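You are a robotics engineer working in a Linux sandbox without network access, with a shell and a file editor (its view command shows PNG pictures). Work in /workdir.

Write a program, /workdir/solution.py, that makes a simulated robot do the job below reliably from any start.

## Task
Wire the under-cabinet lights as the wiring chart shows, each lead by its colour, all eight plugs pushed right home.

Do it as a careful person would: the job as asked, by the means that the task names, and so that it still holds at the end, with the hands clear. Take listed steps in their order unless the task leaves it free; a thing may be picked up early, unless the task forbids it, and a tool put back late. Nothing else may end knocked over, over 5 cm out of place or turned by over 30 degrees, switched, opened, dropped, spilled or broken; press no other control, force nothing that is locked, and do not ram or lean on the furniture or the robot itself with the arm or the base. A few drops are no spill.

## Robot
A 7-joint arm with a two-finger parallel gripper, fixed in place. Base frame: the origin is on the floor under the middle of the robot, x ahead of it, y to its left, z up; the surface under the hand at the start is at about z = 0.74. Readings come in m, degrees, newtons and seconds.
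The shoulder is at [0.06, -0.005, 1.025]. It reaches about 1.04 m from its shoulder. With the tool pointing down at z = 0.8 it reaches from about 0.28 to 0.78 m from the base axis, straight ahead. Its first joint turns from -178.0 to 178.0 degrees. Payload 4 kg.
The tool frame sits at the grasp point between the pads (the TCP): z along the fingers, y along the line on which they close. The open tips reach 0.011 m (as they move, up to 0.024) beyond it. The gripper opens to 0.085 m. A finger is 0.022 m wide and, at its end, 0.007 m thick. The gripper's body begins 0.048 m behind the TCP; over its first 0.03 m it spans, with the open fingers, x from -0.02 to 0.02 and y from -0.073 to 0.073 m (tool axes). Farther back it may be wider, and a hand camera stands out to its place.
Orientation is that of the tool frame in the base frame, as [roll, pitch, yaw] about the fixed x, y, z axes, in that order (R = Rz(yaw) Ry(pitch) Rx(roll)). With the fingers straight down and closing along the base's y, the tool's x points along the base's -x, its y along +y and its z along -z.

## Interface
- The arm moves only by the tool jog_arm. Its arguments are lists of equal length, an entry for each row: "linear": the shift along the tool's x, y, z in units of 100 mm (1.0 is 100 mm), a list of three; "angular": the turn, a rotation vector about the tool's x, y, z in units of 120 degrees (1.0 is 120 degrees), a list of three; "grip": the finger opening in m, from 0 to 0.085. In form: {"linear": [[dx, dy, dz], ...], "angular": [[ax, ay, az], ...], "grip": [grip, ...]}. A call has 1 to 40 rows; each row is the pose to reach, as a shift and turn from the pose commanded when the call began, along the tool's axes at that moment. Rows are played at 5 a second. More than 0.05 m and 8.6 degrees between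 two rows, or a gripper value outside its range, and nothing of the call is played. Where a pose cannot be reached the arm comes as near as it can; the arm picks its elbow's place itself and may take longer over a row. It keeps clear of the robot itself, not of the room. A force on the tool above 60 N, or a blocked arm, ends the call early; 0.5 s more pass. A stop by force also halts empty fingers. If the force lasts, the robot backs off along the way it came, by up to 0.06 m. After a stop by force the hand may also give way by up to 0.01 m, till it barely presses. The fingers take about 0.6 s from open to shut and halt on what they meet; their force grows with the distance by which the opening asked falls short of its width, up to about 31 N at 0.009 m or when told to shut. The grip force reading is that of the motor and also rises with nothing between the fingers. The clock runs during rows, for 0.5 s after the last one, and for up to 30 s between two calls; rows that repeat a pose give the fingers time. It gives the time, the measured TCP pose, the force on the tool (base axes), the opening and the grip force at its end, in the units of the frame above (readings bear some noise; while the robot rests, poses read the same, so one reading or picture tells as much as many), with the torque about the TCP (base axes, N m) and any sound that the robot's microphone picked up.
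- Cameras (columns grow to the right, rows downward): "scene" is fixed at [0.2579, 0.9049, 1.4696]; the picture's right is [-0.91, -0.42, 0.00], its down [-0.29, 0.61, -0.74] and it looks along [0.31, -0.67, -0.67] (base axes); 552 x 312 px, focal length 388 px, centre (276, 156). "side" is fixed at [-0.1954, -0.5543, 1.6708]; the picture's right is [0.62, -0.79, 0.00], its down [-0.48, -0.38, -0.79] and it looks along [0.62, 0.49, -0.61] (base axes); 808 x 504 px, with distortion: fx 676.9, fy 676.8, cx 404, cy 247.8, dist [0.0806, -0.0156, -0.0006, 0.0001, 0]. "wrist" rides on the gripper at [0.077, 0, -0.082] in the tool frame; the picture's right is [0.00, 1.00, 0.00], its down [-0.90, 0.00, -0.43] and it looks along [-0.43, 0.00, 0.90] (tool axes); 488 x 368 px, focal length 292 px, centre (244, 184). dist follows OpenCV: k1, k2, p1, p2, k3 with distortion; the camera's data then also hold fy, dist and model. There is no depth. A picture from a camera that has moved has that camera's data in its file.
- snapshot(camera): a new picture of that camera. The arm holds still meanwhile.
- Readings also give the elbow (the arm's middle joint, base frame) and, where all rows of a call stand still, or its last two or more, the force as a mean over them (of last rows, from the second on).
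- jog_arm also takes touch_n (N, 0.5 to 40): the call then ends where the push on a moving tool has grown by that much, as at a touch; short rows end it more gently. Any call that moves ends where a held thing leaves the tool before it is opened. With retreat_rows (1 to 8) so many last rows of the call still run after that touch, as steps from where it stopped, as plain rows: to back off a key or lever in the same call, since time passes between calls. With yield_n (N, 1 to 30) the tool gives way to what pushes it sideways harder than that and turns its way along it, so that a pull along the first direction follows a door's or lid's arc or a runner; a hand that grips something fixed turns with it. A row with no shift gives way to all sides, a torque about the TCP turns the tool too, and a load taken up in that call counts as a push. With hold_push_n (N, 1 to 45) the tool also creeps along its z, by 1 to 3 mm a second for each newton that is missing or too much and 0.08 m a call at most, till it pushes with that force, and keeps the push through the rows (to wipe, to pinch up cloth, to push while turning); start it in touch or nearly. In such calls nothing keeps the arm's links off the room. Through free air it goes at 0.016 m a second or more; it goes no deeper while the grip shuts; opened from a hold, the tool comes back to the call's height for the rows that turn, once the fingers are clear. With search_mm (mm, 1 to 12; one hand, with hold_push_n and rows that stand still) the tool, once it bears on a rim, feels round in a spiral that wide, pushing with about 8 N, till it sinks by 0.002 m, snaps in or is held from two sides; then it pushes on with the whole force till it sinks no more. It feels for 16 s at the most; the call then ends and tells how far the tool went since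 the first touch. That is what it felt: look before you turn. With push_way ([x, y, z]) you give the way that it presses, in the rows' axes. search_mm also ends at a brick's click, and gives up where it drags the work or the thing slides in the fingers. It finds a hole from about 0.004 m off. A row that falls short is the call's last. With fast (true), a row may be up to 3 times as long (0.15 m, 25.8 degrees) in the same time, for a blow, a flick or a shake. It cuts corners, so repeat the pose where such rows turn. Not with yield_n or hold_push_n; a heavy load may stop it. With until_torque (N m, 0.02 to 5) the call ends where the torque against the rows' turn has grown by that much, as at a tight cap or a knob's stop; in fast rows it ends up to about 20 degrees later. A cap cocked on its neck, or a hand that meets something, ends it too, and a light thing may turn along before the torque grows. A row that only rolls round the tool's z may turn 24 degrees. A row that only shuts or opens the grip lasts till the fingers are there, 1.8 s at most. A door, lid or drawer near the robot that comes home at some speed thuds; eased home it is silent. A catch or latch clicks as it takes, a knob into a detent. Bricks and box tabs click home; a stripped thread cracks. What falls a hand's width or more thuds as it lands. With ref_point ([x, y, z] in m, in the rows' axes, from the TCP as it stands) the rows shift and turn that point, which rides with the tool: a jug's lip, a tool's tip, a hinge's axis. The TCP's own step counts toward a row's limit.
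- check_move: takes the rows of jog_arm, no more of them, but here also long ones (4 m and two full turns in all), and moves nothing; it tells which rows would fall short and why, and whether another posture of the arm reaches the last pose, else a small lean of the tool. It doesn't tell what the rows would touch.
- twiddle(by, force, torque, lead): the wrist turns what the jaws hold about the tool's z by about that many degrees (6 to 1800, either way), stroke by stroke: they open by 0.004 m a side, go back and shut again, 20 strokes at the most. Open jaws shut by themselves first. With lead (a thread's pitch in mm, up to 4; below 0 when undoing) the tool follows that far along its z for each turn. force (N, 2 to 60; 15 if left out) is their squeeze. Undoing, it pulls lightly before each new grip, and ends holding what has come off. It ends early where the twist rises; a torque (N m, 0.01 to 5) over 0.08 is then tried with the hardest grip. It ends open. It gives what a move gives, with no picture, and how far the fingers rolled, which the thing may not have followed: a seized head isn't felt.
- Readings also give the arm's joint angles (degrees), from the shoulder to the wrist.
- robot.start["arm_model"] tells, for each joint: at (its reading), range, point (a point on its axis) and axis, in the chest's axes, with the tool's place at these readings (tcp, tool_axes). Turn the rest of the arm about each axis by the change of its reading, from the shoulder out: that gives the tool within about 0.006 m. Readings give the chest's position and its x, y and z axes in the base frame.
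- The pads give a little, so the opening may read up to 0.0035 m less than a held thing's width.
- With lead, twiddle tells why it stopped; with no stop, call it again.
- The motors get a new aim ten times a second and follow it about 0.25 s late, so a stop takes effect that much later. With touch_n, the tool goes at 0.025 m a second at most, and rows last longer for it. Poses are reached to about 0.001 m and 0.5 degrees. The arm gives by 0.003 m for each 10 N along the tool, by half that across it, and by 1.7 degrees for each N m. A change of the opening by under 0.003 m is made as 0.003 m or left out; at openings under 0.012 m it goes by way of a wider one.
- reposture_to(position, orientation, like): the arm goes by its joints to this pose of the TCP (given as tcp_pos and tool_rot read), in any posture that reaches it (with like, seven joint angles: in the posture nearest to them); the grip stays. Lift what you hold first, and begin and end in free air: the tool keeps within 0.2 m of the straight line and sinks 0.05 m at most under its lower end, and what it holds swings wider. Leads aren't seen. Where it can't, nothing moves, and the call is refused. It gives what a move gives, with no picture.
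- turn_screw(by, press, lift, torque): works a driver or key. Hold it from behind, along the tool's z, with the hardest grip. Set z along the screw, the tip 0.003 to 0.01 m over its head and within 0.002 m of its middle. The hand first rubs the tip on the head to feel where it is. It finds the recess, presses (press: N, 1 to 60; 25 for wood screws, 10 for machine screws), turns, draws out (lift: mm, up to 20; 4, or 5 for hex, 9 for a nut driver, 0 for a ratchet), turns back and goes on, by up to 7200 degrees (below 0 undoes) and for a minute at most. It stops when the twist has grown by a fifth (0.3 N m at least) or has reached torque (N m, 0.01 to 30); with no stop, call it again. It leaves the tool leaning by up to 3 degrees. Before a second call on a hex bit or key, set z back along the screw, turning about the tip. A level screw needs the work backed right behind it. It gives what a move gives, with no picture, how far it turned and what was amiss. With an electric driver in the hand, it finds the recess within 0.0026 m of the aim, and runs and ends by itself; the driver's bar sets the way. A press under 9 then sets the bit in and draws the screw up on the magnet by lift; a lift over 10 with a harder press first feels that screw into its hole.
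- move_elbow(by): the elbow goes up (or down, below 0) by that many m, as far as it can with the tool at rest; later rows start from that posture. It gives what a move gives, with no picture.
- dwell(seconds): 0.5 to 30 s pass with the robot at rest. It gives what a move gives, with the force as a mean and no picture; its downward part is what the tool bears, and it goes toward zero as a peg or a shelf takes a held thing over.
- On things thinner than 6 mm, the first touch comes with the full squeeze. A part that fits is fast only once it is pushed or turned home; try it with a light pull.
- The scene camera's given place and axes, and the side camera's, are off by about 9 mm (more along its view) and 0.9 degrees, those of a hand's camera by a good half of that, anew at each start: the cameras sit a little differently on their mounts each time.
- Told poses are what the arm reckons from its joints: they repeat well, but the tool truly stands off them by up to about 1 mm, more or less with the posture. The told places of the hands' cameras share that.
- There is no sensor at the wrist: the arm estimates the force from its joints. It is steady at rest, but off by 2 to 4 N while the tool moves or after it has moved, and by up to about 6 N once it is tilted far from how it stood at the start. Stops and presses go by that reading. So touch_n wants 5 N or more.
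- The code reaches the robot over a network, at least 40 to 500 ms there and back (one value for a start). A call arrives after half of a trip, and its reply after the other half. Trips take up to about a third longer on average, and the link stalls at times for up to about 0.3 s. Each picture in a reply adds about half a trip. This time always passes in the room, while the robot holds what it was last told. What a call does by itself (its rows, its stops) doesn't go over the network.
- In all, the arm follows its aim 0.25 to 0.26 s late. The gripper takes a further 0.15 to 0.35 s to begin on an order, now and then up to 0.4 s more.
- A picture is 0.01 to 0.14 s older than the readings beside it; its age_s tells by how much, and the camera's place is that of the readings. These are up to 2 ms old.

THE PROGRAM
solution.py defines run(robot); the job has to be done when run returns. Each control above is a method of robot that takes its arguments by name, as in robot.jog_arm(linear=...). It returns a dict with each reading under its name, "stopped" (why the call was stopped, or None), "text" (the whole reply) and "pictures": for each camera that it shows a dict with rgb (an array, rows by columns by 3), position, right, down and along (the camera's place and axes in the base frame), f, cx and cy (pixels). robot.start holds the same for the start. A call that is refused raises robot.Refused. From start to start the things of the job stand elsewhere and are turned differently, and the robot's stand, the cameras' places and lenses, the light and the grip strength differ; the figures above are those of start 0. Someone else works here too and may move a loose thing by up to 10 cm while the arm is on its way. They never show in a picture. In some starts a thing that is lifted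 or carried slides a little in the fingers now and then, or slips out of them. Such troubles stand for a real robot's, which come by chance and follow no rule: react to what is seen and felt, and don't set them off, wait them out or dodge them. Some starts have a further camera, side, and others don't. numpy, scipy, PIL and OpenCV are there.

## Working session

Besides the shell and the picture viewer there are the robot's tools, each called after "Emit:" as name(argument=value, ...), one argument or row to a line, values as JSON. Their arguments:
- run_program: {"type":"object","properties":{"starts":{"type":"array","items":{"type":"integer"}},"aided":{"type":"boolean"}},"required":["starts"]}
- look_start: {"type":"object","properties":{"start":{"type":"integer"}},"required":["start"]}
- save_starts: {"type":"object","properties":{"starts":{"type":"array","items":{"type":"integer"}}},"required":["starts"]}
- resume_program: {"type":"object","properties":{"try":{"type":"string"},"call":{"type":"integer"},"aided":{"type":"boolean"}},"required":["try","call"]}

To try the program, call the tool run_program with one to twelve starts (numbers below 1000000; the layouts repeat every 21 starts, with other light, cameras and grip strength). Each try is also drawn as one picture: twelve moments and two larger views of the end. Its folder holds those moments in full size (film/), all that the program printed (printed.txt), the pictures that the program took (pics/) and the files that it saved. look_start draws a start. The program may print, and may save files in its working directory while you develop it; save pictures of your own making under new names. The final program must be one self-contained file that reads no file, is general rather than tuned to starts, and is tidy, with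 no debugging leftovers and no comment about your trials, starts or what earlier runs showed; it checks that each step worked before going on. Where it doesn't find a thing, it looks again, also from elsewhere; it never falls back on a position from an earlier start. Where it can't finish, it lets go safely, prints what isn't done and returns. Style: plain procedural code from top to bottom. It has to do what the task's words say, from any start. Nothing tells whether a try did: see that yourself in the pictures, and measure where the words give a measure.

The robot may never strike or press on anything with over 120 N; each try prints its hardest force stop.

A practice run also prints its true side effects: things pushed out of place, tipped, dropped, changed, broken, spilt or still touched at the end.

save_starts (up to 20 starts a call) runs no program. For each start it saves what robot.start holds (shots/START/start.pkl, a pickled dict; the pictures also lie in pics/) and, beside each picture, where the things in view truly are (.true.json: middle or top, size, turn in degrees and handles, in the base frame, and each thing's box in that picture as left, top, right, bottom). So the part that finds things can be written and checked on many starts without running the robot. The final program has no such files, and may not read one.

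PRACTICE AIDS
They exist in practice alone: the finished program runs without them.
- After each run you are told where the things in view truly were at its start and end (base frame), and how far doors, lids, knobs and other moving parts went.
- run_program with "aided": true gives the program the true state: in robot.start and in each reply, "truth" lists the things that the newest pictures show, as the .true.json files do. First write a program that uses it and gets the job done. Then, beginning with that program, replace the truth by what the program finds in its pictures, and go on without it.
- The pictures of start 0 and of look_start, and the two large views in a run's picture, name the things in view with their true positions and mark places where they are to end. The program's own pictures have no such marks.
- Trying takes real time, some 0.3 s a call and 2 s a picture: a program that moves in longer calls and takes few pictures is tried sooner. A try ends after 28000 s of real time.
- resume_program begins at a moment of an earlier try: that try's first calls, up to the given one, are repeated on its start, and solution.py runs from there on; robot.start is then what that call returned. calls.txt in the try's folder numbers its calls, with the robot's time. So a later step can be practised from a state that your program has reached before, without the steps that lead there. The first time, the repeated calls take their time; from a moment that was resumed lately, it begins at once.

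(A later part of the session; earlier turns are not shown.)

```bash
cd /workdir && sed -n 1,540p solution.py
```

```text
"""Plugs the four leads of the under-cabinet lights into the rail, as the wiring chart shows."""
from functools import cache
from itertools import permutations, product
from types import SimpleNamespace

import cv2
import numpy as np
from scipy import ndimage, sparse
from scipy.optimize import least_squares
from scipy.sparse.csgraph import dijkstra
from scipy.spatial.transform import Rotation

X, Y, Z = np.eye(3)

# The wiring chart, and the sockets as they follow each other along the rail, measured from its middle (m).
WIRING = {"black": ("OUT", "IN"), "red": ("A", "RANGE"), "blue": ("B", "SINK"), "white": ("C", "COFFEE")}
SOCKETS = {"SINK": 0.355, "OUT": 0.225, "IN": 0.078, "A": 0.026, "B": -0.026, "C": -0.078,
           "RANGE": -0.225, "COFFEE": -0.355}

# Sizes of the parts (m). Depths count from the sockets' face, heights from the floor.
TABLE, BOARD_TOP, SOCKET_Z, BOX_TOP = 0.740, 0.756, 0.7755, 0.806
BOARD_FRONT, BOX_BACK, SCREW_DEPTH, BOARD_BACK = -0.007, 0.045, 0.0545, 0.062
BOARD_HALF, BOXES_HALF, SCREWS = 0.42, 0.405, (0.40, 0.13, -0.13, -0.40)
CHART_DEPTH, CHART_RIDGE, CHART_HEIGHT = 0.193, 0.153, 0.265
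PLUG_RADIUS, PLUG_HALF = 0.0075, 0.015
LEAD_LENGTH = {"black": 0.385, "red": 0.505, "blue": 0.585, "white": 0.523}

# Colours, on a scale on which the wooden top's green is 1.
WOOD = np.array([1.23, 1.0, 0.70])
CORD_SHADES = {"black": (0.33, 0.30, 0.27), "red": (1.1, 0.42, 0.36), "blue": (0.45, 0.58, 0.98), "white": (1.4, 1.37, 1.3)}

# The arm and the hand (m).
SHOULDER = np.array([0.06, 0.0, 1.025])
UPPER_ARM, FOREARM, WRIST_TO_TCP, WRIST_NEAR, WRIST_FAR = 0.4208, 0.3143, 0.3095, 0.262, 0.718
CAMERA, CAMERA_PITCH = np.array([0.077, 0.0, -0.082]), np.radians(25)
TIP, PAD_HALF, BITE, OPEN, KNUCKLE = 0.0237, 0.011, 0.008, 0.085, 0.11
DOWN = np.diag([1.0, -1.0, -1.0])

# Heights at which a plug lies and is carried over the rail, and from which the hand comes down on it (m).
LYING, CARRIED, HOVER = TABLE + PLUG_RADIUS, 0.86, 0.08
HIGH = 0.93
MAP_STEP = 0.002


# ---------------------------------------------------------------- the arm

def pose_of(reading):
    return np.array(reading["tcp_pos"], float), Rotation.from_euler("xyz", reading["tool_rot"], degrees=True).as_matrix()


def turn(rotation_vector):
    return cv2.Rodrigues(np.asarray(rotation_vector, float))[0]


def heading(angle):
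    return np.array([np.cos(angle), np.sin(angle), 0.0])


def frame_of(angle, tilt, roll):
    """A plug's axes: x along its pin, which points along the angle and dips by the tilt."""
    return turn(angle * Z) @ turn(tilt * Y) @ turn(roll * X)


def angle_of(vector):
    return np.arctan2(vector[1], vector[0])


def wrapped(angle):
    return (angle + np.pi) % (2 * np.pi) - np.pi


def wrist_of(place, axes):
    """Where the wrist stands, seen from the shoulder."""
    return place - WRIST_TO_TCP * axes[:, 2] - SHOULDER


def tilt_and_yaw(axes, near):
    """Splits tool axes into a tilt from the vertical and a yaw, counted in the turn nearest to the given one."""
    hinge = np.array([axes[1, 2], -axes[0, 2], 0.0])
    size = np.linalg.norm(hinge)
    tilt = hinge / max(size, 1e-9) * np.arctan2(size, -axes[2, 2])
    return tilt, near + wrapped(angle_of(turn(-tilt) @ axes[:, 0]) - near)


def posture(place, axes):
    """The joint angles (degrees) that give a pose with the elbow straight up; None if the wrist can't get there."""
    wrist = wrist_of(place, axes)
    span, bearing = np.linalg.norm(wrist), angle_of(wrist)
    if not WRIST_NEAR < span < WRIST_FAR:
        return None
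    elbow = np.arccos((span ** 2 - UPPER_ARM ** 2 - FOREARM ** 2) / (2 * UPPER_ARM * FOREARM))
    shoulder = np.arccos(wrist[2] / span) - np.arcsin(FOREARM * np.sin(elbow) / span)
    hand = (turn(bearing * Z) @ turn((shoulder + elbow) * Y)).T @ axes
    twist, bend = np.arctan2(hand[1, 2], hand[0, 2]), np.arccos(hand[2, 2])
    return np.degrees([bearing, shoulder, 0.0, elbow, -twist, bend, np.arctan2(hand[2, 1], hand[2, 0])])


def reachable(place, axes):
    """Whether the arm gets to a pose with its last two joints clear of their stops."""
    joints = posture(place, axes)
    return joints is not None and joints[5] < 108 and abs(joints[6]) < 162


def way_to(job, place, axes, step):
    """Poses along the straight line to a pose, turning the way round that the last joint allows."""
    wound = angle_of(wrist_of(job.place, job.axes)) + np.radians(job.reading["joint angles"][6])
    start = np.r_[(job.place, *tilt_and_yaw(job.axes, wound))]
    end = np.r_[place, start[3:]] if axes is None else np.r_[(place, *tilt_and_yaw(axes, angle_of(wrist_of(place, axes))))]
    change = end - start
    count = int(np.ceil(max(1, np.linalg.norm(change[:3]) / step, np.linalg.norm(change[3:]) / np.radians(7.5))))
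    states = np.linspace(start, end, count + 1)[1:]
    return [(state[:3], turn(state[3:6]) @ turn(state[6] * Z) @ DOWN) for state in states]


def note(job, reading):
    job.reading = reading
    job.place, job.axes = pose_of(reading)


def move(job, place, axes=None, grip=None, step=0.04, **stops):
    """Takes the tool straight to a pose; False if it was refused, was stopped or fell short."""
    job.grip = job.grip if grip is None else grip
    poses = way_to(job, place, axes, step)
    for first in range(0, len(poses), 40):
        rows = poses[first:first + 40]
        linear = [(job.axes.T @ (p - job.place) / 0.1).tolist() for p, _ in rows]
        angular = [(Rotation.from_matrix(job.axes.T @ a).as_rotvec(degrees=True) / 120).tolist() for _, a in rows]
        try:
            note(job, job.robot.jog_arm(linear=linear, angular=angular, grip=[float(job.grip)] * len(rows), **stops))
        except job.robot.Refused:
            return False
        if job.reading["stopped"] or "out of reach" in job.reading["text"]:
            return False
    return True


def set_grip(job, opening):
    job.grip = opening
    note(job, job.robot.jog_arm(linear=[[0.0] * 3] * 2, angular=[[0.0] * 3] * 2, grip=[float(opening)] * 2))


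def swing(job, place, axes):
    """Goes by the joints to a pose high over the table, so that the elbow, which wanders in straight moves, is up again."""
    try:
        note(job, job.robot.reposture_to(position=place.tolist(), like=posture(place, axes).tolist(),
                                         orientation=Rotation.from_matrix(axes).as_euler("xyz", degrees=True).tolist()))
    except job.robot.Refused:
        move(job, place, axes)


def rise(job, height):
    """Lifts the fingertips straight up to a height, if they are below it."""
    missing = height - (job.place + TIP * job.axes[:, 2])[2]
    if missing > 0.002:
        move(job, job.place + missing * Z, step=0.03)


def finger_outline(opening, side):
    """Points on the edges of one finger and its links, in the tool frame."""
    ups = np.arange(0, 0.09, 0.008)
    halves = np.interp(ups, (0.02, 0.047), (PAD_HALF, 0.02))
    outsides = np.interp(ups, (0.012, 0.03, 0.047, 0.088), (opening / 2 + 0.0075, opening / 2 + 0.014, opening / 2 + 0.032, 0.07))
    tip = np.interp(opening, (0.03, OPEN), (TIP, 0.012))
    return np.array([(x, side * y, tip - up) for up, half, outside in zip(ups, halves, outsides)
                     for x in (-half, half) for y in (opening / 2, outside)])


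def block(low, high):
    return np.array(list(product(*zip(low, high))))


@cache
def hand_outline(opening):
    """Points on the fingers, the camera and the wrist, in the tool frame."""
    wrist = [0.05 * heading(angle) - back * Z for angle in np.radians(np.arange(0, 360, 45)) for back in (0.1, 0.17, 0.24)]
    camera = block(CAMERA - (0.015, 0.045, 0.025), CAMERA + (0.018, 0.045, 0.008))
    return np.vstack([finger_outline(opening, -1), finger_outline(opening, 1), camera, wrist])


def ground(job, points):
    """The height of the rail or the chart under points, with a margin all round; 0 over the bare table."""
    depth, across = points[..., 0] - job.face, abs(points[..., 1] - job.middle)
    height = (BOARD_TOP + 0.002) * ((depth > BOARD_FRONT - 0.002) & (depth < BOARD_BACK + 0.002) & (across < BOARD_HALF + 0.002))
    height = np.where((depth > -0.002) & (depth < BOX_BACK + 0.002) & (across < BOXES_HALF + 0.002), BOX_TOP, height)
    if job.chart:
        local = (points - job.chart.foot) @ job.chart.axes
        slope = CHART_HEIGHT * (1 - (abs(local[..., 0] - CHART_DEPTH / 2) - 0.003) / (CHART_DEPTH / 2))
        height = np.where((slope > 0) & (abs(local[..., 1]) < job.chart.half + 0.008), TABLE + slope, height)
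    return height


def has_room(job, place, axes, opening):
    points = place + hand_outline(opening) @ axes.T
    return bool(np.all(points[:, 2] > ground(job, points)))


def travel(job, place, axes, grip):
    """Takes the empty hand to a pose, over the rail and round the chart."""
    rise(job, BOX_TOP + 0.02)
    if job.chart and not all(has_room(job, *pose, grip) for pose in way_to(job, place, axes, 0.02)):
        before = np.array([job.chart.foot[0] - 0.14, np.inf, np.inf])
        move(job, np.minimum(job.place, before))
        move(job, np.clip(place, (-np.inf, -np.inf, CARRIED), before), axes, grip)
    return move(job, place, axes, grip)


# ---------------------------------------------------------------- pictures

def project(view, mount, points):
    """The pixels of points, with the error of the camera's mount (a shift and a turn) put right."""
    local = (points - view.place - view.axes @ mount[:3]) @ (view.axes @ turn(mount[3:]))
    return local[..., :2] / np.maximum(local[..., 2:], 0.02) * view.f + view.centre


def make_view(picture, reading):
    """A picture with its colours scaled so that the wooden top has the same colour in any light."""
    left, _, right = np.linalg.svd(np.array([picture[key] for key in ("right", "down", "along")], float).T)
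    rgb = np.asarray(picture["rgb"], np.float32) + 2
    red, green, blue = np.moveaxis(cv2.GaussianBlur(rgb, (0, 0), 1.5), -1, 0)
    wood = (red > 1.02 * green) & (red < 1.6 * green) & (blue < 0.82 * green) & (green > 45)
    gains = WOOD / (np.median(rgb[wood], axis=0) if wood.any() else 150)
    place, axes = pose_of(reading)
    return SimpleNamespace(place=np.array(picture["position"], float), axes=left @ right, f=picture["f"],
                           centre=np.array([picture["cx"], picture["cy"]]) - 0.5, rgb=rgb * gains.astype(np.float32),
                           fingers=[place + finger_outline(reading["opening"], side) @ axes.T for side in (-1, 1)])


def look(job):
    return make_view(job.robot.snapshot(camera="wrist")["pictures"]["wrist"], job.reading)


def view_pose(target, distance):
    """A pose from which the camera looks down on a point as steeply as the arm can with its wrist well out, or None."""
    outward = angle_of(target - SHOULDER)
    for lean, turned in product(np.radians((0, 8, -8, 16, -16, 24, -24, 32, 40, 48)), (0, 0.3, 0.6)):
        tilt = turn(lean * np.cross(heading(outward), Z))
        axes = tilt @ turn(turned * outward * Z) @ turn(-CAMERA_PITCH * Y) @ DOWN
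        place = target + distance * tilt @ Z - axes @ CAMERA
        if reachable(place, axes) and np.linalg.norm(wrist_of(place, axes)[:2]) > 0.3:
            return place, axes
    return None


def look_at(job, targets, distance):
    """Views of points on the table, taken in turn with the fingers wide open."""
    views = []
    for pose in (view_pose(target, distance) for target in targets):
        if pose and pose[0][2] > HIGH:
            limit = job.chart.foot[0] - 0.05 if job.chart else np.inf
            if job.place[2] < HIGH or job.grip < OPEN:
                travel(job, np.array([min(job.place[0], limit), job.place[1], max(job.place[2], HIGH + 0.01)]), job.axes, OPEN)
            swing(job, *pose)
        elif pose:
            travel(job, *pose, OPEN)
        views += [look(job)] if pose else []
    return views


def outline(view, mount, solids, margin):
    """The pixels that convex solids cover in a view."""
    covered = np.zeros(view.rgb.shape[:2], np.uint8)
    for solid in solids:
        cv2.fillConvexPoly(covered, cv2.convexHull(project(view, mount, solid).round().astype(np.int32)), 1)
    return cv2.dilate(covered, np.ones((2 * margin + 1,) * 2, np.uint8))


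def sample(view, mount, points, solids=()):
    """The colours that a view shows at a grid of points, and where neither fingers nor solids hide them."""
    hidden = outline(view, mount, view.fingers, 8 if mount.any() else 16) | outline(view, mount, solids, 1)
    pixels = project(view, mount, points).astype(np.float32)
    return (cv2.remap(view.rgb, pixels, None, cv2.INTER_LINEAR),
            cv2.remap(np.pad(1 - hidden[2:-2, 2:-2], 2), pixels, None, cv2.INTER_NEAREST) > 0)


def plane(origin, first, second, counts, step):
    """A grid of points, whose rows follow the first axis and whose columns the second."""
    return origin + step * (np.arange(counts[0])[:, None, None] * first + np.arange(counts[1])[None, :, None] * second)


def mosaic(views, mount, points, solids=()):
    """The map of a level grid of points, each from the view that looks down on it most steeply."""
    colours, steepest = np.zeros(points.shape, np.float32), np.zeros(points.shape[:2])
    for view in views:
        rgb, seen = sample(view, mount, points, solids)
        ray = view.place - points
        steepness = seen * ray[..., 2] / np.linalg.norm(ray, axis=-1)
        better = steepness > steepest
        colours[better], steepest[better] = rgb[better], steepness[better]
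    return colours, steepest > 0


def is_wood(colours):
    red, green, blue = np.moveaxis(colours, -1, 0)
    return (red > 1.08 * green) & (red < 1.55 * green) & (blue < 0.85 * green) & (green > 0.4)


# ---------------------------------------------------------------- the rail

def find_board(views):
    """Rough x of the sockets' face and y of the middle, from the rail's dark board; None if it isn't in view."""
    points = plane(np.array([0.25, -0.8, BOARD_TOP]), X, Y, (300, 900), MAP_STEP)
    colours, seen = mosaic(views, np.zeros(6), points)
    colours = cv2.GaussianBlur(colours, (0, 0), 0.7)
    wood = (seen & is_wood(colours)).astype(np.float32)
    dark = (seen & (colours[..., 1] > 1.03 * colours[..., 0]) & (colours[..., 1] < 0.5)).astype(np.float32)
    length = int(2 * BOARD_HALF / MAP_STEP)
    inside, ledge = np.zeros((2, 36, length + 40), np.float32)
    inside[:28, 20:-20] = ledge[22:28, 20:-20] = 1
    fit = cv2.matchTemplate(wood, 1 - 2 * inside, cv2.TM_CCORR) + 2 * cv2.matchTemplate(dark, ledge, cv2.TM_CCORR)
    _, _, _, (column, row) = cv2.minMaxLoc(fit)
    if dark[row + 22:row + 28, column + 20:column + 20 + length].mean() < 0.4:
        return None
    back, middle, _ = points[row + 28, column + 20 + length // 2]
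    return back - BOARD_BACK, middle


def find_mark(view, mount, guess, kind, spread):
    """The pixel of a socket's hole, a ringed hole or a screw's head near a guessed point, or None."""
    step, half = 0.0004, 13
    axes = np.array([X if kind == "screw" else Z, Y])
    counts = (np.array([2 if kind == "hole" else 1, 1]) * spread / step).astype(int)
    rgb, seen = sample(view, mount, plane(guess - step * (counts + half) @ axes, *axes, 2 * (counts + half) + 1, step))
    radius = step * np.hypot(*np.mgrid[-half:half + 1, -half:half + 1])
    pattern = {"hole": radius > 0.0035, "ring": abs(radius - 0.0037) < 0.0005, "screw": radius < 0.0035}[kind]
    match = cv2.matchTemplate(rgb.mean(-1), cv2.GaussianBlur(pattern.astype(np.float32), (0, 0), 1.3), cv2.TM_CCOEFF_NORMED)
    _, best, _, (column, row) = cv2.minMaxLoc(match * ndimage.minimum_filter(seen, 2 * half + 1)[half:-half, half:-half])
    if best < (0.55 if kind == "ring" else 0.75):
        return None
    return project(view, mount, guess + step * ((row, column) - counts) @ axes)


def measure_rail(views, face, middle):
    """Fits the sockets' places and the error of the camera's mount to the holes and screws in the views.

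    Returns the mount, the sockets' places and how many views agree on each."""
    kinds = ["ring" if name == "OUT" else "hole" for name in SOCKETS] + ["screw"] * len(SCREWS)
    heights = np.array([SOCKET_Z] * len(SOCKETS) + [BOARD_TOP] * len(SCREWS))
    depths = np.array([0.0] * len(SOCKETS) + [SCREW_DEPTH] * len(SCREWS))
    nominal = np.array([*SOCKETS.values(), *SCREWS])

    def marks(fit):
        return np.c_[fit[6] + depths + fit[8] * nominal, fit[7] + nominal + fit[9:], heights]

    def misses(fit):
        points = marks(fit)
        return np.array([project(views[v], fit[:6], points[m]) - pixel for v, m, pixel in sightings]).reshape(-1, 2)

    def residual(fit):
        return np.r_[misses(fit).ravel(), fit[:3] / 0.01, fit[3:6] / 0.015, fit[8] / 0.01, fit[9:] / 0.001]

    fit = np.r_[np.zeros(6), face, middle, 0.0, np.zeros(len(kinds))]
    for spread in (0.023, 0.007, 0.004):
        sightings = []
        for (v, view), (m, point) in product(enumerate(views), enumerate(marks(fit))):
            ray = (view.place - point) / np.linalg.norm(view.place - point)
            facing = ray[2] > 0.7 if kinds[m] == "screw" else ray[0] < -0.35 and abs(ray[1]) < 0.55
            pixel = find_mark(view, fit[:6], point, kinds[m], spread) if facing else None
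            if pixel is not None:
                sightings.append((v, m, pixel))
        for loss in ("soft_l1", "cauchy"):
            fit = least_squares(residual, fit, loss=loss, x_scale=0.001).x
    agreeing = [m for (_, m, _), miss in zip(sightings, misses(fit)) if np.linalg.norm(miss) < 2.5]
    return fit[:6], dict(zip(SOCKETS, marks(fit))), np.bincount(agreeing, minlength=len(kinds))[:len(SOCKETS)]


def face_view(job, place):
    """A view of the sockets' face, with the camera at a place before it and turned round as far as the wrist allows."""
    for yaw in np.radians((180, 170, -170, 160, -160, 150, -150)):
        axes = turn(yaw * Z) @ turn(np.radians(20) * Y) @ DOWN
        if reachable(place - axes @ CAMERA, axes):
            move(job, place - axes @ CAMERA, axes)
            return [look(job)]
    return []


def learn_rail(job):
    """Finds the rail and its sockets and trues up the camera on them; False if they aren't all seen."""
    views = []
    for x in (0.52, 0.62, 0.42):
        views += look_at(job, [np.array([x, y, TABLE]) for y in (-0.12, 0.2, 0.52)], 0.36)
        board = find_board(views)
        if board:
            break
    else:
        return False
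    face, middle = board
    for shift in (0.0, 0.05, -0.05):
        for y in (0.28, 0.07, -0.07, -0.28):
            views += face_view(job, np.array([face - 0.115, middle + y + shift, 0.94]))
        views += look_at(job, [np.array([face + 0.025 + shift, middle + y, BOARD_TOP]) for y in (0.13, -0.13)], 0.2)
        job.mount, job.sockets, sightings = measure_rail(views, face - shift / 4, middle)
        if sightings.min() >= 1 and sightings.sum() >= 10:
            job.face, job.middle, _ = np.mean(list(job.sockets.values()), axis=0)
            return True
    return False


def rail_solids(job):
    """The rail in short lengths, and the plugs in it."""
    found = []
    for front, back, half, top in ((BOARD_FRONT, BOARD_BACK, BOARD_HALF, BOARD_TOP), (0.0, BOX_BACK, BOXES_HALF, BOX_TOP)):
        cuts = job.middle + np.linspace(-half, half, 7)
        found += [block((job.face + front, right, TABLE), (job.face + back, left, top)) for right, left in zip(cuts, cuts[1:])]
    return found + [job.sockets[name] + block((-0.036, -0.011, -0.011), (0.0, 0.011, 0.011)) for name in job.home]


def solids(job):
    """What hides the table from the camera: the rail and the chart."""
    found = rail_solids(job)
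    if job.chart:
        section = ((-0.002, 0.0), (CHART_DEPTH, 0.0), (CHART_RIDGE, CHART_HEIGHT))
        found.append(np.array([job.chart.foot + job.chart.axes @ (x, side * (job.chart.half + 0.004), z)
                               for x, z in section for side in (-1, 1)]))
    return found


# ---------------------------------------------------------------- the leads

def ramp(values, low, high):
    return np.clip((values - low) / (high - low), 0, 1)


def plug_scores(colours, seen):
    """How much every point of a map looks like a plug of each colour (0 to 1)."""
    red, green, blue = np.moveaxis(np.log(np.maximum(colours, 0.02)), -1, 0)
    reddish, bluish, sheen = ramp(red - green, 0.42, 0.68), ramp(blue - red, 0.2, 0.55), 0.2 * ramp(blue - red, -0.25, -0.1)
    scores = {"red": reddish, "blue": bluish,
              "black": ramp(sheen - green, 0.4, 0.7) * ramp(blue - red, -0.6, -0.4) * (1 - reddish) * (1 - bluish),
              "white": ramp(blue - red, -0.42, -0.2) * (1 - bluish) * ramp(green, -0.2, 0.05)}
    return {colour: (score * seen).astype(np.float32) for colour, score in scores.items()}


def cord_scores(colours, seen):
    """The same for thin cords, whose hue runs into the wood's: by the nearest of the leads' and the wood's shades."""
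    shades = [CORD_SHADES[colour] for colour in WIRING] + [light * WOOD for light in (0.52, 0.7, 0.95, 1.2)]
    distances = np.array([((np.sqrt(colours) - np.sqrt(shade, dtype=np.float32)) ** 2).sum(-1) for shade in shades])
    weights = np.exp((distances.min(0) - distances) / 0.02)
    return dict(zip(WIRING, seen * weights / weights.sum(0)))


def plug_pattern(angle, step):
    """Weights that match a plug whose pin points along the angle; the body's full match is 1."""
    half = int(0.036 / step)
    x, y = step * np.mgrid[-half:half + 1, -half:half + 1]
    along, across = x * np.cos(angle) + y * np.sin(angle), abs(y * np.cos(angle) - x * np.sin(angle))

    def patch(rear, front, inner, outer):
        inside = (np.clip(np.minimum(along - rear, front - along) / step + 0.5, 0, 1)
                  * np.clip(np.minimum(across - inner, outer - across) / step + 0.5, 0, 1))
        return inside / inside.sum()

    pattern = (patch(-0.014, 0.014, -1, 0.008) + 0.15 * patch(-0.026, -0.014, -1, 0.004) + 0.1 * patch(-0.035, -0.026, -1, 0.003)
               - 0.6 * patch(-0.014, 0.014, 0.008, 0.014) - 0.25 * patch(0.014, 0.022, 0.0035, 0.009)
               - 0.15 * patch(-0.022, -0.014, 0.0055, 0.009) - 0.2 * patch(0.025, 0.034, -1, 0.004))
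    return pattern.astype(np.float32)


def best_plugs(score, points, step, angles, count):
    """The best matches of a plug in a colour's map, as plugs with a place and the angle of the pin."""
    best, best_angle, plugs = np.zeros_like(score), np.zeros_like(score), []
    for angle in angles:
        fit = cv2.filter2D(score, -1, plug_pattern(angle, step), borderType=cv2.BORDER_CONSTANT)
        best_angle[fit > best] = angle
        best = np.maximum(best, fit)
    while len(plugs) < count and best.max() > 0.68:
        cell = np.unravel_index(best.argmax(), best.shape)
        plugs.append(SimpleNamespace(place=points[cell].copy(), angle=float(best_angle[cell]), tilt=0.0, seat=None))
        away = points - points[cell]
        best[(np.linalg.norm(away, axis=-1) < 0.03) & (abs(away @ heading(best_angle[cell] + np.pi / 2)) < 0.012)] = 0
    return plugs


def silhouette(view, mount, pixels, pose, blur):
    """How far pixels are covered by a plug at a pose (x, y, z, angle, tilt, roll): its rounded body and the cord's sleeve."""
    frame = frame_of(*pose[3:])
    rear, front = project(view, mount, pose[:3] + np.outer((-0.01, 0.01), frame[:, 0]))
    ways = angle_of(front - rear) + np.radians(np.arange(0, 360, 10))
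    normals = np.array([np.cos(ways), np.sin(ways)])
    scale = view.f / ((pose[:3] - view.place) @ view.axes[:, 2])
    outside = np.inf
    for centres, radii in ((block((-0.012, -0.0045, -0.0045), (0.012, 0.0045, 0.0045)), np.full(8, 0.003)),
                           (np.outer((-0.015, -0.025), X), np.array([0.0047, 0.0028]))):
        extent = (project(view, mount, pose[:3] + centres @ frame.T) @ normals + scale * radii[:, None]).max(0)
        outside = np.minimum(outside, (pixels @ normals - extent).max(-1))
    return ramp(-outside, -blur, blur)


def measure_plug(job, views, plug):
    """The plug's place, angle and tilt in space, fitted to two close views; None if they don't show it near the expected place."""
    step, count = 0.0007, 85
    points = plane(plug.place - count * step * (X + Y), X, Y, (2 * count + 1,) * 2, step)
    shown, matrix, sums = [], np.zeros((3, 3)), np.zeros(3)
    for view in views:
        colours, seen = sample(view, job.mount, points, solids(job))
        score = plug_scores(colours, seen)[plug.colour]
        found = best_plugs(score, points, step, plug.angle + np.radians(np.arange(-42, 43, 6)), 1)
        if not found:
            return None
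        near = seen & (np.linalg.norm(points - found[0].place, axis=-1) < 0.03)
        near &= abs((points - found[0].place) @ heading(found[0].angle + np.pi / 2)) < 0.016
        shown.append((view, project(view, job.mount, points[near]), score[near]))
        ray = found[0].place - view.place - view.axes @ job.mount[:3]
        across = np.eye(3) - np.outer(ray, ray) / (ray @ ray)
        matrix, sums = matrix + across, sums + across @ found[0].place

    def residual(pose, blur):
        return np.concatenate([silhouette(view, job.mount, pixels, pose, blur) - score for view, pixels, score in shown])

    pose = np.r_[np.linalg.solve(matrix, sums), found[0].angle, 0.0, 0.2]
    for blur in (4.0, 1.5):
        pose = least_squares(residual, pose, args=(blur,), x_scale=(0.001,) * 3 + (0.05,) * 3, ftol=1e-4, max_nfev=25).x
    if not TABLE + 0.003 < pose[2] < TABLE + 0.04 or abs(pose[4]) > np.radians(60):
        return None
    resting = LYING + PLUG_HALF * abs(np.sin(pose[4]))
    pose[2] = resting if pose[2] < resting + 0.0035 else pose[2] - 0.0015
    return SimpleNamespace(colour=plug.colour, place=pose[:3], angle=pose[3], tilt=pose[4])


def find_chart(colours, seen, points):
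    """The middle, axes and half width of the chart's front foot, or None if it isn't in view."""
    paper = seen & (colours[..., 2] > 0.82 * colours[..., 0]) & (colours[..., 1] > 0.6)
    paper = ndimage.binary_opening(ndimage.binary_closing(paper, np.ones((2, 2))), np.ones((4, 20)))
    labels, count = ndimage.label(paper)
    for label in np.argsort(-np.bincount(labels.ravel())[1:])[:min(count, 3)] + 1:
        columns = np.flatnonzero((labels == label).any(0))
        edge = points[(labels == label)[:, columns].argmax(0), columns]
        depths = edge @ np.array([heading(angle) for angle in np.radians(np.arange(-45, 45, 0.5))]).T
        in_line = abs(depths - np.percentile(depths, 20, axis=0)) < 0.004
        foot = edge[in_line[:, in_line.sum(0).argmax()]]
        if len(foot) > 70 and np.ptp(foot[:, 1]) < 0.5:
            slope, offset = np.polyfit(foot[:, 1], foot[:, 0], 1)
            middle = (foot[0, 1] + foot[-1, 1]) / 2
            return SimpleNamespace(foot=np.array([offset + slope * middle, middle, TABLE]),
                                   axes=turn(-np.arctan(slope) * Z), half=np.linalg.norm(foot[-1] - foot[0]) / 2)
    return None


def map_chart(job, views):
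    """Notes where the chart stands, unless the views show less of it than was seen before; tells whether they did."""
    points = plane(np.array([job.face + BOARD_BACK, job.middle - 0.7, TABLE]), X, Y, (210, 700), MAP_STEP)
```

```bash
cd /workdir && sed -n 541,1066p solution.py
```

```text
    chart = find_chart(*mosaic(views, job.mount, points, rail_solids(job)), points)
    whole = chart is not None and (not job.chart or chart.half > job.chart.half - 0.02)
    job.chart = chart if whole else job.chart
    return whole


def cell_of(table, place):
    cell = np.round((place - table.points[0, 0])[..., :2] / MAP_STEP).astype(int)
    return tuple(np.moveaxis(np.clip(cell, 0, np.array(table.points.shape[:2]) - 1), -1, 0))


def trace_cord(table, colour, start, end):
    """The cells of the cheapest way between two places on the map, which runs over the lead's own colour."""
    covered = np.maximum(np.max(list(table.cords.values()), axis=0), ~table.seen)
    cost = 1 + (1 - table.cords[colour]) * (4 + 12 * (1 - covered))
    index = np.arange(cost.size).reshape(cost.shape)
    pairs = ((index[:-1], index[1:], 1), (index[:, :-1], index[:, 1:], 1),
             (index[:-1, :-1], index[1:, 1:], 1.4), (index[:-1, 1:], index[1:, :-1], 1.4))
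    first, second = (np.concatenate([pair[k].ravel() for pair in pairs]) for k in (0, 1))
    length = np.concatenate([np.full(pair[0].size, pair[2]) for pair in pairs])
    graph = sparse.csr_matrix((length * (cost.flat[first] + cost.flat[second]), (first, second)), shape=(cost.size,) * 2)
    way, goal = [index[cell_of(table, start)]], index[cell_of(table, end)]
    _, previous = dijkstra(graph, directed=False, indices=goal, return_predecessors=True)
    while way[-1] != goal:
        way.append(previous[way[-1]])
    return np.unravel_index(way, cost.shape)


def free_sockets(job, colour):
    return [name for name in WIRING[colour] if name not in job.home]


def map_table(job, views):
    """What lies on the table: each colour's map, and the loose plugs of each lead."""
    points = plane(np.array([job.face - 0.3, job.middle - 0.7, LYING]), X, Y, (390, 700), MAP_STEP)
    map_chart(job, views)
    colours, seen = mosaic(views, job.mount, points, solids(job))
    taken = ground(job, points) > 0
    top = (seen & is_wood(colours)) | taken | (~seen & ndimage.binary_dilation(taken, iterations=8))
    seen &= cv2.morphologyEx(top.astype(np.uint8), cv2.MORPH_CLOSE, np.ones((23, 23), np.uint8), borderValue=0) > 0
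    scores, angles = plug_scores(colours, seen), np.radians(np.arange(0, 360, 12))
    table = SimpleNamespace(points=points, seen=seen, plugs={}, cords=cord_scores(colours, seen))
    for colour in WIRING:
        wanted = len(free_sockets(job, colour))
        table.plugs[colour] = best_plugs(scores[colour], points, MAP_STEP, angles, wanted) if wanted else []
    return table


def anchor_of(job, colour):
    """Where the cord leaves the lead's plug that is home, or None if neither is."""
    return next((job.sockets[name] - 0.042 * X for name in WIRING[colour] if name in job.home), None)


def trace_leads(job, table):
    """Notes for each loose plug its cord's way, and how far along it other cords lie on top."""
    ways = {}
    for colour, plugs in table.plugs.items():
        ends = [plug.place for plug in plugs] + [anchor_of(job, colour)]
        if len(ends) > 1 and ends[1] is not None:
            ways[colour] = trace_cord(table, colour, ends[0], ends[1])
    for colour, plugs in table.plugs.items():
        way, under = np.zeros((0, 3)), np.zeros(0, bool)
        if colour in ways:
            way = table.points[ways[colour]]
            under = np.zeros(len(way), bool)
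            for other in set(ways) - {colour}:
                near = np.linalg.norm(way[:, None] - table.points[ways[other]], axis=-1).min(1) < 0.004
                for plug in table.plugs[other]:
                    near |= np.linalg.norm(way - plug.place, axis=-1) < 0.017
                under |= near & (table.cords[other][ways[colour]] > 0.35)
        for plug, order in zip(plugs, (1, -1)):
            plug.colour, plug.cord = colour, way[::order]
            plug.crossings = np.flatnonzero(np.diff(under[::order].astype(int), prepend=0) > 0) / max(len(way), 1)


def begun(job):
    return [colour for colour in WIRING if len(free_sockets(job, colour)) == 1]


def survey(job):
    """Maps the table, in ever wider rounds till the loose plug of a begun lead, or else every loose plug, is found."""
    rounds = [[(-0.12, y) for y in (-0.36, 0.0, 0.36)], [(0.15, y) for y in (-0.34, 0.0, 0.34)],
              [(0.26, 0.5), (0.12, 0.17), (0.12, -0.17), (0.26, -0.5)], [(-0.05, y) for y in (-0.54, -0.18, 0.18, 0.54)]]
    rounds = [[np.array([job.face + x, job.middle + y, TABLE]) for x, y in spots] for spots in rounds]
    views = []
    for targets in [[job.spot]] * len(begun(job)[:1]) + rounds:
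        views += look_at(job, sorted(targets, key=lambda target: target[1], reverse=job.place[1] > job.middle), 0.36)
        table = map_table(job, views)
        if all(len(table.plugs[colour]) == len(free_sockets(job, colour)) for colour in begun(job) or WIRING):
            break
    trace_leads(job, table)
    return table


# ---------------------------------------------------------------- planning

def make_hold(plug, pitch, roll, opening):
    """A way to take a plug, with the camera on the pin's side, the wrist leaning back by the pitch and rolled about it.

    The bite is how far the fingertips reach past the plug's axis before the table stops them."""
    frame = frame_of(plug.angle, plug.tilt, roll)
    axes = frame @ turn(-pitch * Y) @ DOWN
    place = plug.place - 0.0025 * frame[:, 0] - (TIP - BITE) * axes[:, 2]
    lowest = (place + hand_outline(opening) @ axes.T)[:, 2].min()
    back = max(TABLE + 0.0008 - lowest, 0) / -axes[2, 2]
    place = place - back * axes[:, 2]
    cost = abs(pitch - np.radians(8)) + abs(roll) + 20 * (0.026 - opening) + 60 * max(0.004 - BITE + back, 0)
    return SimpleNamespace(pitch=pitch, opening=opening, place=place, axes=axes, frame=frame,
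                           offset=(place - plug.place) @ frame, bite=BITE - back, cost=cost)


def carry_pose(hold, place, angle):
    """The tool's pose that puts a held plug at a place with its pin along the angle; None if out of reach.

    The plug is rolled, or high up tilted nose up, no more than the arm's reach asks for."""
    high = place[2] > 1.05
    for lean in np.radians((30, 45, 60, 75, 90) if high else (0, 6, -6, 12, -12, 18, -18, 25, -25)):
        frame = frame_of(angle, -lean, 0.0) if high else frame_of(angle, 0.0, lean)
        pose = place + frame @ hold.offset, frame @ turn(-hold.pitch * Y) @ DOWN
        if reachable(*pose):
            return pose
    return None


def home_of(job, socket):
    return job.sockets[socket] - PLUG_HALF * X


def plan_hold(job, plug, socket):
    """A good hold that takes a plug where it lies and also brings it to its socket, or None."""
    usual = product((0, 5, -5, 10, -10), (0.026, 0.021), (8, 15, 2))
    leaning = [(roll, 0.021, pitch) for pitch, roll in product((22, 29), (0, 6, -6, 12, -12))]
    far_out = product((13, -13, 16, -16), (0.021,), (5, 2))
    holds = (make_hold(plug, np.radians(pitch), np.radians(roll), opening) for roll, opening, pitch in (*usual, *leaning, *far_out))
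    return next((hold for hold in holds if fits(job, hold, socket)), None)


def fits(job, hold, socket):
    return (hold.bite > 0.001 and reachable(hold.place, hold.axes) and reachable(hold.place + HOVER * Z, hold.axes)
            and has_room(job, hold.place, hold.axes, hold.opening)
            and all(carry_pose(hold, home_of(job, socket) - back * X, 0.0) for back in (0.0, 0.025)))


def clutter(table, plug):
    """The share of the ground under a plug and the fingers beside it that other leads take up."""
    along, across = heading(plug.angle), heading(plug.angle + np.pi / 2)
    cells = cell_of(table, plane(plug.place - 0.018 * (along + across), along, across, (17, 19), MAP_STEP))
    return sum(table.cords[other][cells].mean() for other in WIRING if other != plug.colour)


def way_out(job, plug):
    """The first waypoints (place, angle) of a plug just taken: off the table, low out from the chart, then up."""
    place, route = plug.place + (-0.03 * X if plug.seat else 0.02 * Z), []
    if job.chart and place[0] > job.chart.foot[0] - 0.04:
        route = [(place, plug.angle), (np.array([job.chart.foot[0] - 0.08, place[1], place[2]]), plug.angle)]
    return route + [(np.r_[(route[-1][0] if route else place)[:2], CARRIED], plug.angle)]


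def way_in(job, socket, behind):
    """The last waypoints before a socket, with the cord trailing towards a place."""
    home = home_of(job, socket)
    side = 1 if behind[1] > home[1] else -1
    return [(np.array([job.face - 0.1, home[1] + 0.02 * side, CARRIED]), -side * np.radians(30)),
            (home - 0.025 * X + 0.045 * Z, 0.0)]


def way_over(job, colour, far, spot):
    """Waypoints that peel a lead up till it hangs over its far plug, and set that plug down on a spot."""
    away = (far - SHOULDER) * (1, 1, 0)
    start = far - away * max(1 - 0.72 / np.linalg.norm(away), 0)
    if job.chart:
        start[0] = min(start[0], job.chart.foot[0] - 0.04)
    touching = TABLE + LEAD_LENGTH[colour]
    route = []
    for place, height in ((start, touching - 0.05), (start, touching + 0.1), (spot, touching + 0.1), (spot, touching + 0.02)):
        outward = angle_of(place - SHOULDER)
        route.append((np.r_[place[:2], height] + 0.06 * heading(outward), outward))
    return route


def clear_spot(job, table, colour):
    """The socket to fill first, and the clearest spot before the rail that is a slack lead's length from it."""
    taken = ndimage.gaussian_filter(np.maximum(np.max(list(table.cords.values()), axis=0), 0.3 * ~table.seen), 0.025 / MAP_STEP)
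    options, slacks = [], (0.11, 0.15, 0.19, 0.23)
    for (socket, other), ahead, slack, side in product(permutations(WIRING[colour]), (0.11, 0.14), slacks, (1, -1)):
        spot = np.array([job.face - ahead, job.sockets[socket][1] + side * (LEAD_LENGTH[colour] - slack), LYING])
        reach = np.linalg.norm((spot - SHOULDER)[:2])
        cost = 30 * taken[cell_of(table, spot)] + 2 * slack + abs(spot[1] - job.sockets[other][1])
        options.append((cost + 10 * max(reach - 0.66, 0.34 - reach, 0), socket, spot))
    return min(options, key=lambda option: option[0])[1:]


def plan_lead(job, table, plug, far):
    """The step for a lead's first plug: its far plug is laid before the rail on the way, unless it lies well there already."""
    socket, other = sorted(WIRING[plug.colour], key=lambda name: -abs(job.sockets[name][1] - (far or plug).place[1]))
    if (far and not plug.seat and far.place[0] < job.face - 0.06 and plan_hold(job, far, other)
            and np.linalg.norm(far.place - job.sockets[socket]) < LEAD_LENGTH[plug.colour] - 0.08):
        spot, over = far.place, []
    else:
        socket, spot = clear_spot(job, table, plug.colour)
        over = way_over(job, plug.colour, (far or plug).place, spot)
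    return SimpleNamespace(plug=plug, socket=socket, spot=spot, route=way_out(job, plug) + over + way_in(job, socket, spot))


def failures_at(job, plug):
    return sum(colour == plug.colour and np.linalg.norm(place - plug.place) < 0.05 for colour, place in job.failures)


def seated_plug(job, colour, socket):
    return SimpleNamespace(colour=colour, place=home_of(job, socket), angle=0.0, tilt=0.0, seat=socket)


def caught_points(job, plug):
    """Which points of a plug's cord lie under the chart or, if the cord was caught before, are still at one of its corners."""
    if not job.chart:
        return np.zeros(len(plug.cord), bool)
    depth, across, _ = ((plug.cord - job.chart.foot) @ job.chart.axes).T
    outside = abs(across) - job.chart.half
    return (depth > 0) & (depth < CHART_DEPTH) & (outside < 0) | (np.hypot(depth, outside) < 0.015) & (plug.colour in job.caught)


def plan_next(job, table):
    """The next step, or None if no plug can be taken.

    A begun lead is finished, or taken out again if its loose plug can't be had; else the topmost lead is begun."""
    for colour in begun(job):
        socket, far = free_sockets(job, colour)[0], next(iter(table.plugs[colour]), None)
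        if far and failures_at(job, far) < 2 and plan_hold(job, far, socket):
            route = way_out(job, far) + way_in(job, socket, anchor_of(job, colour))
            return SimpleNamespace(plug=far, socket=socket, spot=far.place, route=route)
        return plan_lead(job, table, seated_plug(job, colour, next(name for name in WIRING[colour] if name != socket)), far)
    options = []
    for colour, plugs in table.plugs.items():
        for plug, far in permutations((plugs + [None, None])[:2]):
            step = plug and not caught_points(job, plug).any() and plan_lead(job, table, plug, far)
            hold = step and plan_hold(job, plug, step.socket)
            if hold:
                awkward = hold.cost + 5 * clutter(table, plug) + 2 * failures_at(job, plug) + 3 * (far is None)
                buried = np.sum(5.0 - 3.0 * plug.crossings) - 7 * (colour == job.lifted)
                options.append((awkward + buried + 4 * (np.mean([end.place[0] for end in plugs]) - job.face), step))
    return min(options, key=lambda option: option[0])[1] if options else None


# ---------------------------------------------------------------- handling

def holds_plug(job):
    return job.grip == 0 and 0.011 < job.reading["opening"] < 0.0185


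def let_go(job):
    set_grip(job, 0.026)
    rise(job, BOX_TOP + 0.02)


def close_views(job, plug, socket):
    """Two close views of a plug, one from beside it and one from where the hand will come down."""
    hold = plan_hold(job, plug, socket)
    above, views = hold.place + HOVER * Z, []
    along, across = heading(plug.angle), heading(plug.angle + np.pi / 2)
    for roll, side in product(np.radians((10, 25, 0, 40)), (1, -1)):
        axes = turn(-side * roll * along) @ hold.axes
        place = above + 0.12 * side * across - 0.02 * along + hold.axes @ CAMERA - axes @ CAMERA
        if reachable(place, axes) and has_room(job, place - 0.005 * Z, axes, 0.05):
            travel(job, place, axes, 0.05)
            views.append(look(job))
            break
    travel(job, above, hold.axes, 0.05)
    return views + [look(job)]


def grasp(job, plug, hold):
    """Comes down on a plug and shuts the fingers, a little higher each time that they catch a cord with it."""
    if not move(job, hold.place + 0.025 * Z, hold.axes, hold.opening, step=0.02):
        return False
    move(job, hold.place, hold.axes, step=0.005, touch_n=10)
    while job.place[2] - hold.place[2] < hold.bite:
        hold.offset = ((job.place - plug.place) @ hold.frame) * (1, 0, 1)
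        set_grip(job, 0.0)
        if holds_plug(job) or job.reading["opening"] < 0.011:
            break
        set_grip(job, hold.opening + 0.003)
        move(job, job.place + 0.003 * Z)
    return holds_plug(job)


def pick(job, plug, socket):
    """Measures a loose plug from close by and takes it; returns the hold, or None."""
    views = close_views(job, plug, socket)
    plug = measure_plug(job, views, plug) if len(views) > 1 else None
    hold = plug and plan_hold(job, plug, socket)
    return hold if hold and grasp(job, plug, hold) else None


def unplug(job, plug):
    """Draws a plug straight out of its socket; returns the hold, or None."""
    hold = plan_hold(job, plug, plug.seat)
    if not (hold and travel(job, hold.place + HOVER * Z, hold.axes, hold.opening) and grasp(job, plug, hold)):
        return None
    move(job, job.place - 0.035 * X, step=0.004)
    if not holds_plug(job):
        return None
    job.home.remove(plug.seat)
    return hold


def carry(job, hold, route):
    """Takes the held plug along waypoints, passing over those out of reach; False if it is lost or held back."""
    for pose in filter(None, (carry_pose(hold, place, angle) for place, angle in route)):
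        aloft = min(job.place[2], pose[0][2]) > 1.05 and np.linalg.norm((pose[0] - job.place)[:2]) > 0.05
        (swing if aloft else move)(job, *pose)
        if job.reading["stopped"] or not holds_plug(job) or np.linalg.norm(job.reading["force"]) > 15:
            return False
    return True


def press(job, stride, give):
    """Pushes on towards the rail by a stride; returns how far the arm has now given way under the push."""
    aim = job.place + stride * X
    move(job, aim, step=0.003)
    return 0.0 if job.reading["stopped"] else give + (aim - job.place)[0]


def push(job, goal):
    """Pushes the held plug in, past its snap to the stop, and eases off again; tells if it is home, missed the hole or jammed."""
    give, unloaded = 0.0, job.reading["force"][0]
    for stride in (0.012,) + (0.005,) * 8:
        give = press(job, stride, give)
        depth, force = (job.place - goal)[0], unloaded - job.reading["force"][0]
        outcome = "home" if "snap" in job.reading["text"] else "missed" if depth < -0.0075 and force > 12 else "jammed"
        if outcome != "jammed" or force > 46 or depth > 0.004 or job.reading["stopped"] or not holds_plug(job):
            break
    if outcome == "home":
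        give = press(job, 0.005, give)
    move(job, job.place - give * X, step=0.006)
    return outcome


def push_home(job, hold, socket):
    """Pushes the held plug in till it snaps home, trying a little to each side if the pin misses the hole."""
    centre, axes = carry_pose(hold, home_of(job, socket), 0.0)
    for left, up in ((0, 0), (0, -1), (0, 1), (1, 0), (-1, 0)):
        goal = centre + 0.0035 * (left * Y + up * Z)
        if not (move(job, goal - 0.02 * X, axes, step=0.015) and move(job, goal - 0.014 * X, axes, step=0.005) and holds_plug(job)):
            break
        outcome = push(job, goal)
        if outcome == "home":
            return True
        move(job, job.place - 0.02 * X, step=0.005)
        if outcome == "jammed":
            break
    return False


def put_down(job, hold):
    """Lays the held plug on the table before the rail, straight across from where it is."""
    here, angle = job.place - hold.offset[2] * Z, angle_of(job.axes[:, 0])
    place = np.array([job.face - 0.11, here[1], LYING])
    for point in (np.r_[here[:2], CARRIED], np.r_[place[:2], CARRIED], place + 0.02 * Z):
        carry(job, hold, [(point, angle)])
    move(job, job.place - 0.02 * Z, step=0.005, touch_n=8)


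def wire_plug(job, step):
    """Takes one plug to its socket and lets go; False if it isn't home afterwards."""
    hold = unplug(job, step.plug) if step.plug.seat else pick(job, step.plug, step.socket)
    job.lifted = step.plug.colour if hold else job.lifted
    home = hold is not None and carry(job, hold, step.route) and push_home(job, hold, step.socket)
    if home:
        job.home.append(step.socket)
        job.spot = step.spot
    elif hold and holds_plug(job):
        put_down(job, hold)
    let_go(job)
    return home


def check_sockets(job):
    """Strikes off the sockets that show no plug of their colour; returns the step for a plug that stands proud, if one does."""
    views = look_at(job, [np.array([job.face - 0.01, job.middle + y, SOCKET_Z]) for y in (0.29, 0.0, -0.29)], 0.22)
    step = None
    for colour, socket in ((colour, name) for colour, names in WIRING.items() for name in names):
        points = plane(home_of(job, socket) + (0.0, -0.011, 0.003), -X, Y, (60, 45), 0.0005)
        widths = 0.0005 * plug_scores(*mosaic(views, job.mount, points))[colour].sum(1)
        body = np.median(widths[:20])
        if body < 0.0105:
            job.home.remove(socket)
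        elif 0.0005 * np.cumprod(widths > 0.7 * body).sum() > PLUG_HALF + 0.0028:
            plug = seated_plug(job, colour, socket)
            step = SimpleNamespace(plug=plug, socket=socket, spot=plug.place, route=[])
    return step


# ---------------------------------------------------------------- a cord caught under the chart

def leaning_pose(point, axes, least=0):
    """The pose with the fingertips at a point and the wrist leaning towards the shoulder as far as the reach asks for."""
    hinge = np.cross(SHOULDER - point, axes[:, 2])
    for lean in np.radians(np.arange(least, 60)):
        leaning = turn(lean * hinge / np.linalg.norm(hinge)) @ axes
        if reachable(point - TIP * leaning[:, 2], leaning):
            break
    return point - TIP * leaning[:, 2], leaning


def chart_pose(chart, point, side, tilt=0.0, least=0):
    """A pose at a point given in the chart's axes, with the camera to one side and the wrist tilted to the other."""
    axes = chart.axes @ turn(side * tilt * X) @ turn(side * np.pi / 2 * Z) @ DOWN
    return leaning_pose(chart.foot + chart.axes @ point, axes, least)


def holds_cord(job):
    return job.reading["opening"] > 0.0015


def pinch(job, place, axes):
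    """Comes down on a cord till the fingertips touch the table, and shuts them on it."""
    if not travel(job, place - 0.08 * axes[:, 2], axes, 0.028):
        return False
    for deeper in (0.001, 0.003):
        move(job, place - 0.015 * axes[:, 2], axes, 0.028, step=0.02)
        move(job, place - 0.003 * Z, axes, step=0.003, touch_n=6)
        move(job, job.place - deeper * Z)
        set_grip(job, 0.0)
        if holds_cord(job):
            return True
        set_grip(job, 0.028)
    return False


def draw_cord(job, plug, home):
    """Pinches a caught cord beside the chart and tilts the hand: the knuckle holds the chart, the tips draw the cord out."""
    cord = (plug.cord - job.chart.foot) @ job.chart.axes
    side, edge = np.sign(cord[caught_points(job, plug), 1].mean()), home.half
    back = cord[np.argmin(abs(side * cord[:, 1] - edge - 0.02)), 0]
    if pinch(job, *chart_pose(job.chart, (back, side * (edge + 0.02), 0.001), side)):
        for share in np.linspace(0, 1, 7)[1:]:
            tilt = share * np.radians(60)
            point = (back - share * (back + 0.015), side * (edge + 0.015 + 0.8 * KNUCKLE * np.sin(tilt)),
                     0.005 + 0.8 * KNUCKLE * (1 - np.cos(tilt)))
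            if not (move(job, *chart_pose(home, point, side, tilt), step=0.004) and holds_cord(job)
                    and np.linalg.norm(job.reading["force"]) < 15):
                break
        for point in ((-0.015, side * (edge + 0.09), 0.02), (-0.09, side * (edge + 0.06), 0.008)):
            move(job, *chart_pose(home, point, side), step=0.01)
    set_grip(job, 0.028)
    rise(job, BOX_TOP + 0.02)


def look_at_chart(job):
    """Takes the hand back from the chart and over its top, and notes where it stands; False if it isn't seen whole."""
    for height in (job.place[2] - TIP, TABLE + CHART_HEIGHT + 0.05):
        move(job, *leaning_pose(np.array([job.place[0] - 0.05, job.place[1], height]), job.axes))
    views = []
    for shift in (0.13, 0.2, 0.05):
        views += look_at(job, [job.chart.foot - shift * X], 0.5)
        if map_chart(job, views):
            return True
    return False


def chart_shift(job):
    """The way from the middle of the chart to where it stood at first, in the chart's axes there."""
    now, home = (chart.foot + CHART_DEPTH / 2 * chart.axes[:, 0] for chart in (job.chart, job.chart_home))
    return (home - now) @ job.chart_home.axes


def push_chart_back(job):
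    """Pushes the chart back to where it stood, each time by the end of its face that is farthest out of place."""
    home = job.chart_home
    for _ in range(5):
        if not look_at_chart(job) or chart_shift(job)[0] < 0.012:
            return
        side = 1 if (job.chart.axes[:, 0] @ home.axes)[1] > 0 else -1
        point = np.array([0.034, side * (home.half - 0.035), 0.085])
        if travel(job, *chart_pose(job.chart, point - 0.045 * X, -side, least=30), 0.0):
            move(job, *chart_pose(home, point, -side, least=30), step=0.005, touch_n=15)
        move(job, job.place - 0.03 * home.axes[:, 0])


def free_cord(job, table):
    """Draws a caught cord one stroke out from under the chart and puts the chart back; False if no cord is caught."""
    plug = next((plugs[0] for plugs in table.plugs.values() if plugs and caught_points(job, plugs[0]).any()), None)
    if plug:
        job.caught.append(plug.colour)
        job.chart_home = job.chart_home or job.chart
        draw_cord(job, plug, job.chart_home)
        push_chart_back(job)
    return plug is not None


# ---------------------------------------------------------------- the job

def wire_leads(job):
    """Works plug by plug, looking anew before each, till all are seen to be home; False if it gives up."""
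    while len(job.failures) < 12 and len(job.caught) < 7:
        if len(job.home) < len(SOCKETS):
            table = survey(job)
            step = plan_next(job, table)
            if not step and free_cord(job, table):
                continue
        else:
            step = check_sockets(job)
            if not step and len(job.home) == len(SOCKETS):
                return True
        done = step is not None and wire_plug(job, step)
        if not done or step.plug.seat:
            job.failures.append((step.plug.colour, step.plug.place) if step else (None, None))
    return False


def run(robot):
    place, axes = pose_of(robot.start)
    job = SimpleNamespace(robot=robot, reading=robot.start, place=place, axes=axes, grip=OPEN,
                          chart=None, chart_home=None, caught=[], home=[], failures=[], lifted=None, spot=None)
    if not learn_rail(job):
        print("Not done: the rail's sockets weren't found, so nothing was plugged in.")
        return
    finished = wire_leads(job)
    rise(job, HIGH)
    missing = ", ".join(name for name in SOCKETS if name not in job.home)
    if finished:
        print("All eight plugs are home.")
    else:
        print(f"Not done: no plug is home in {missing}." if missing else "Not done: a plug doesn't look to be right home.")
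    if job.chart_home and np.linalg.norm(chart_shift(job)) > 0.05:
        print("Not done: the chart isn't back where it stood.")
```

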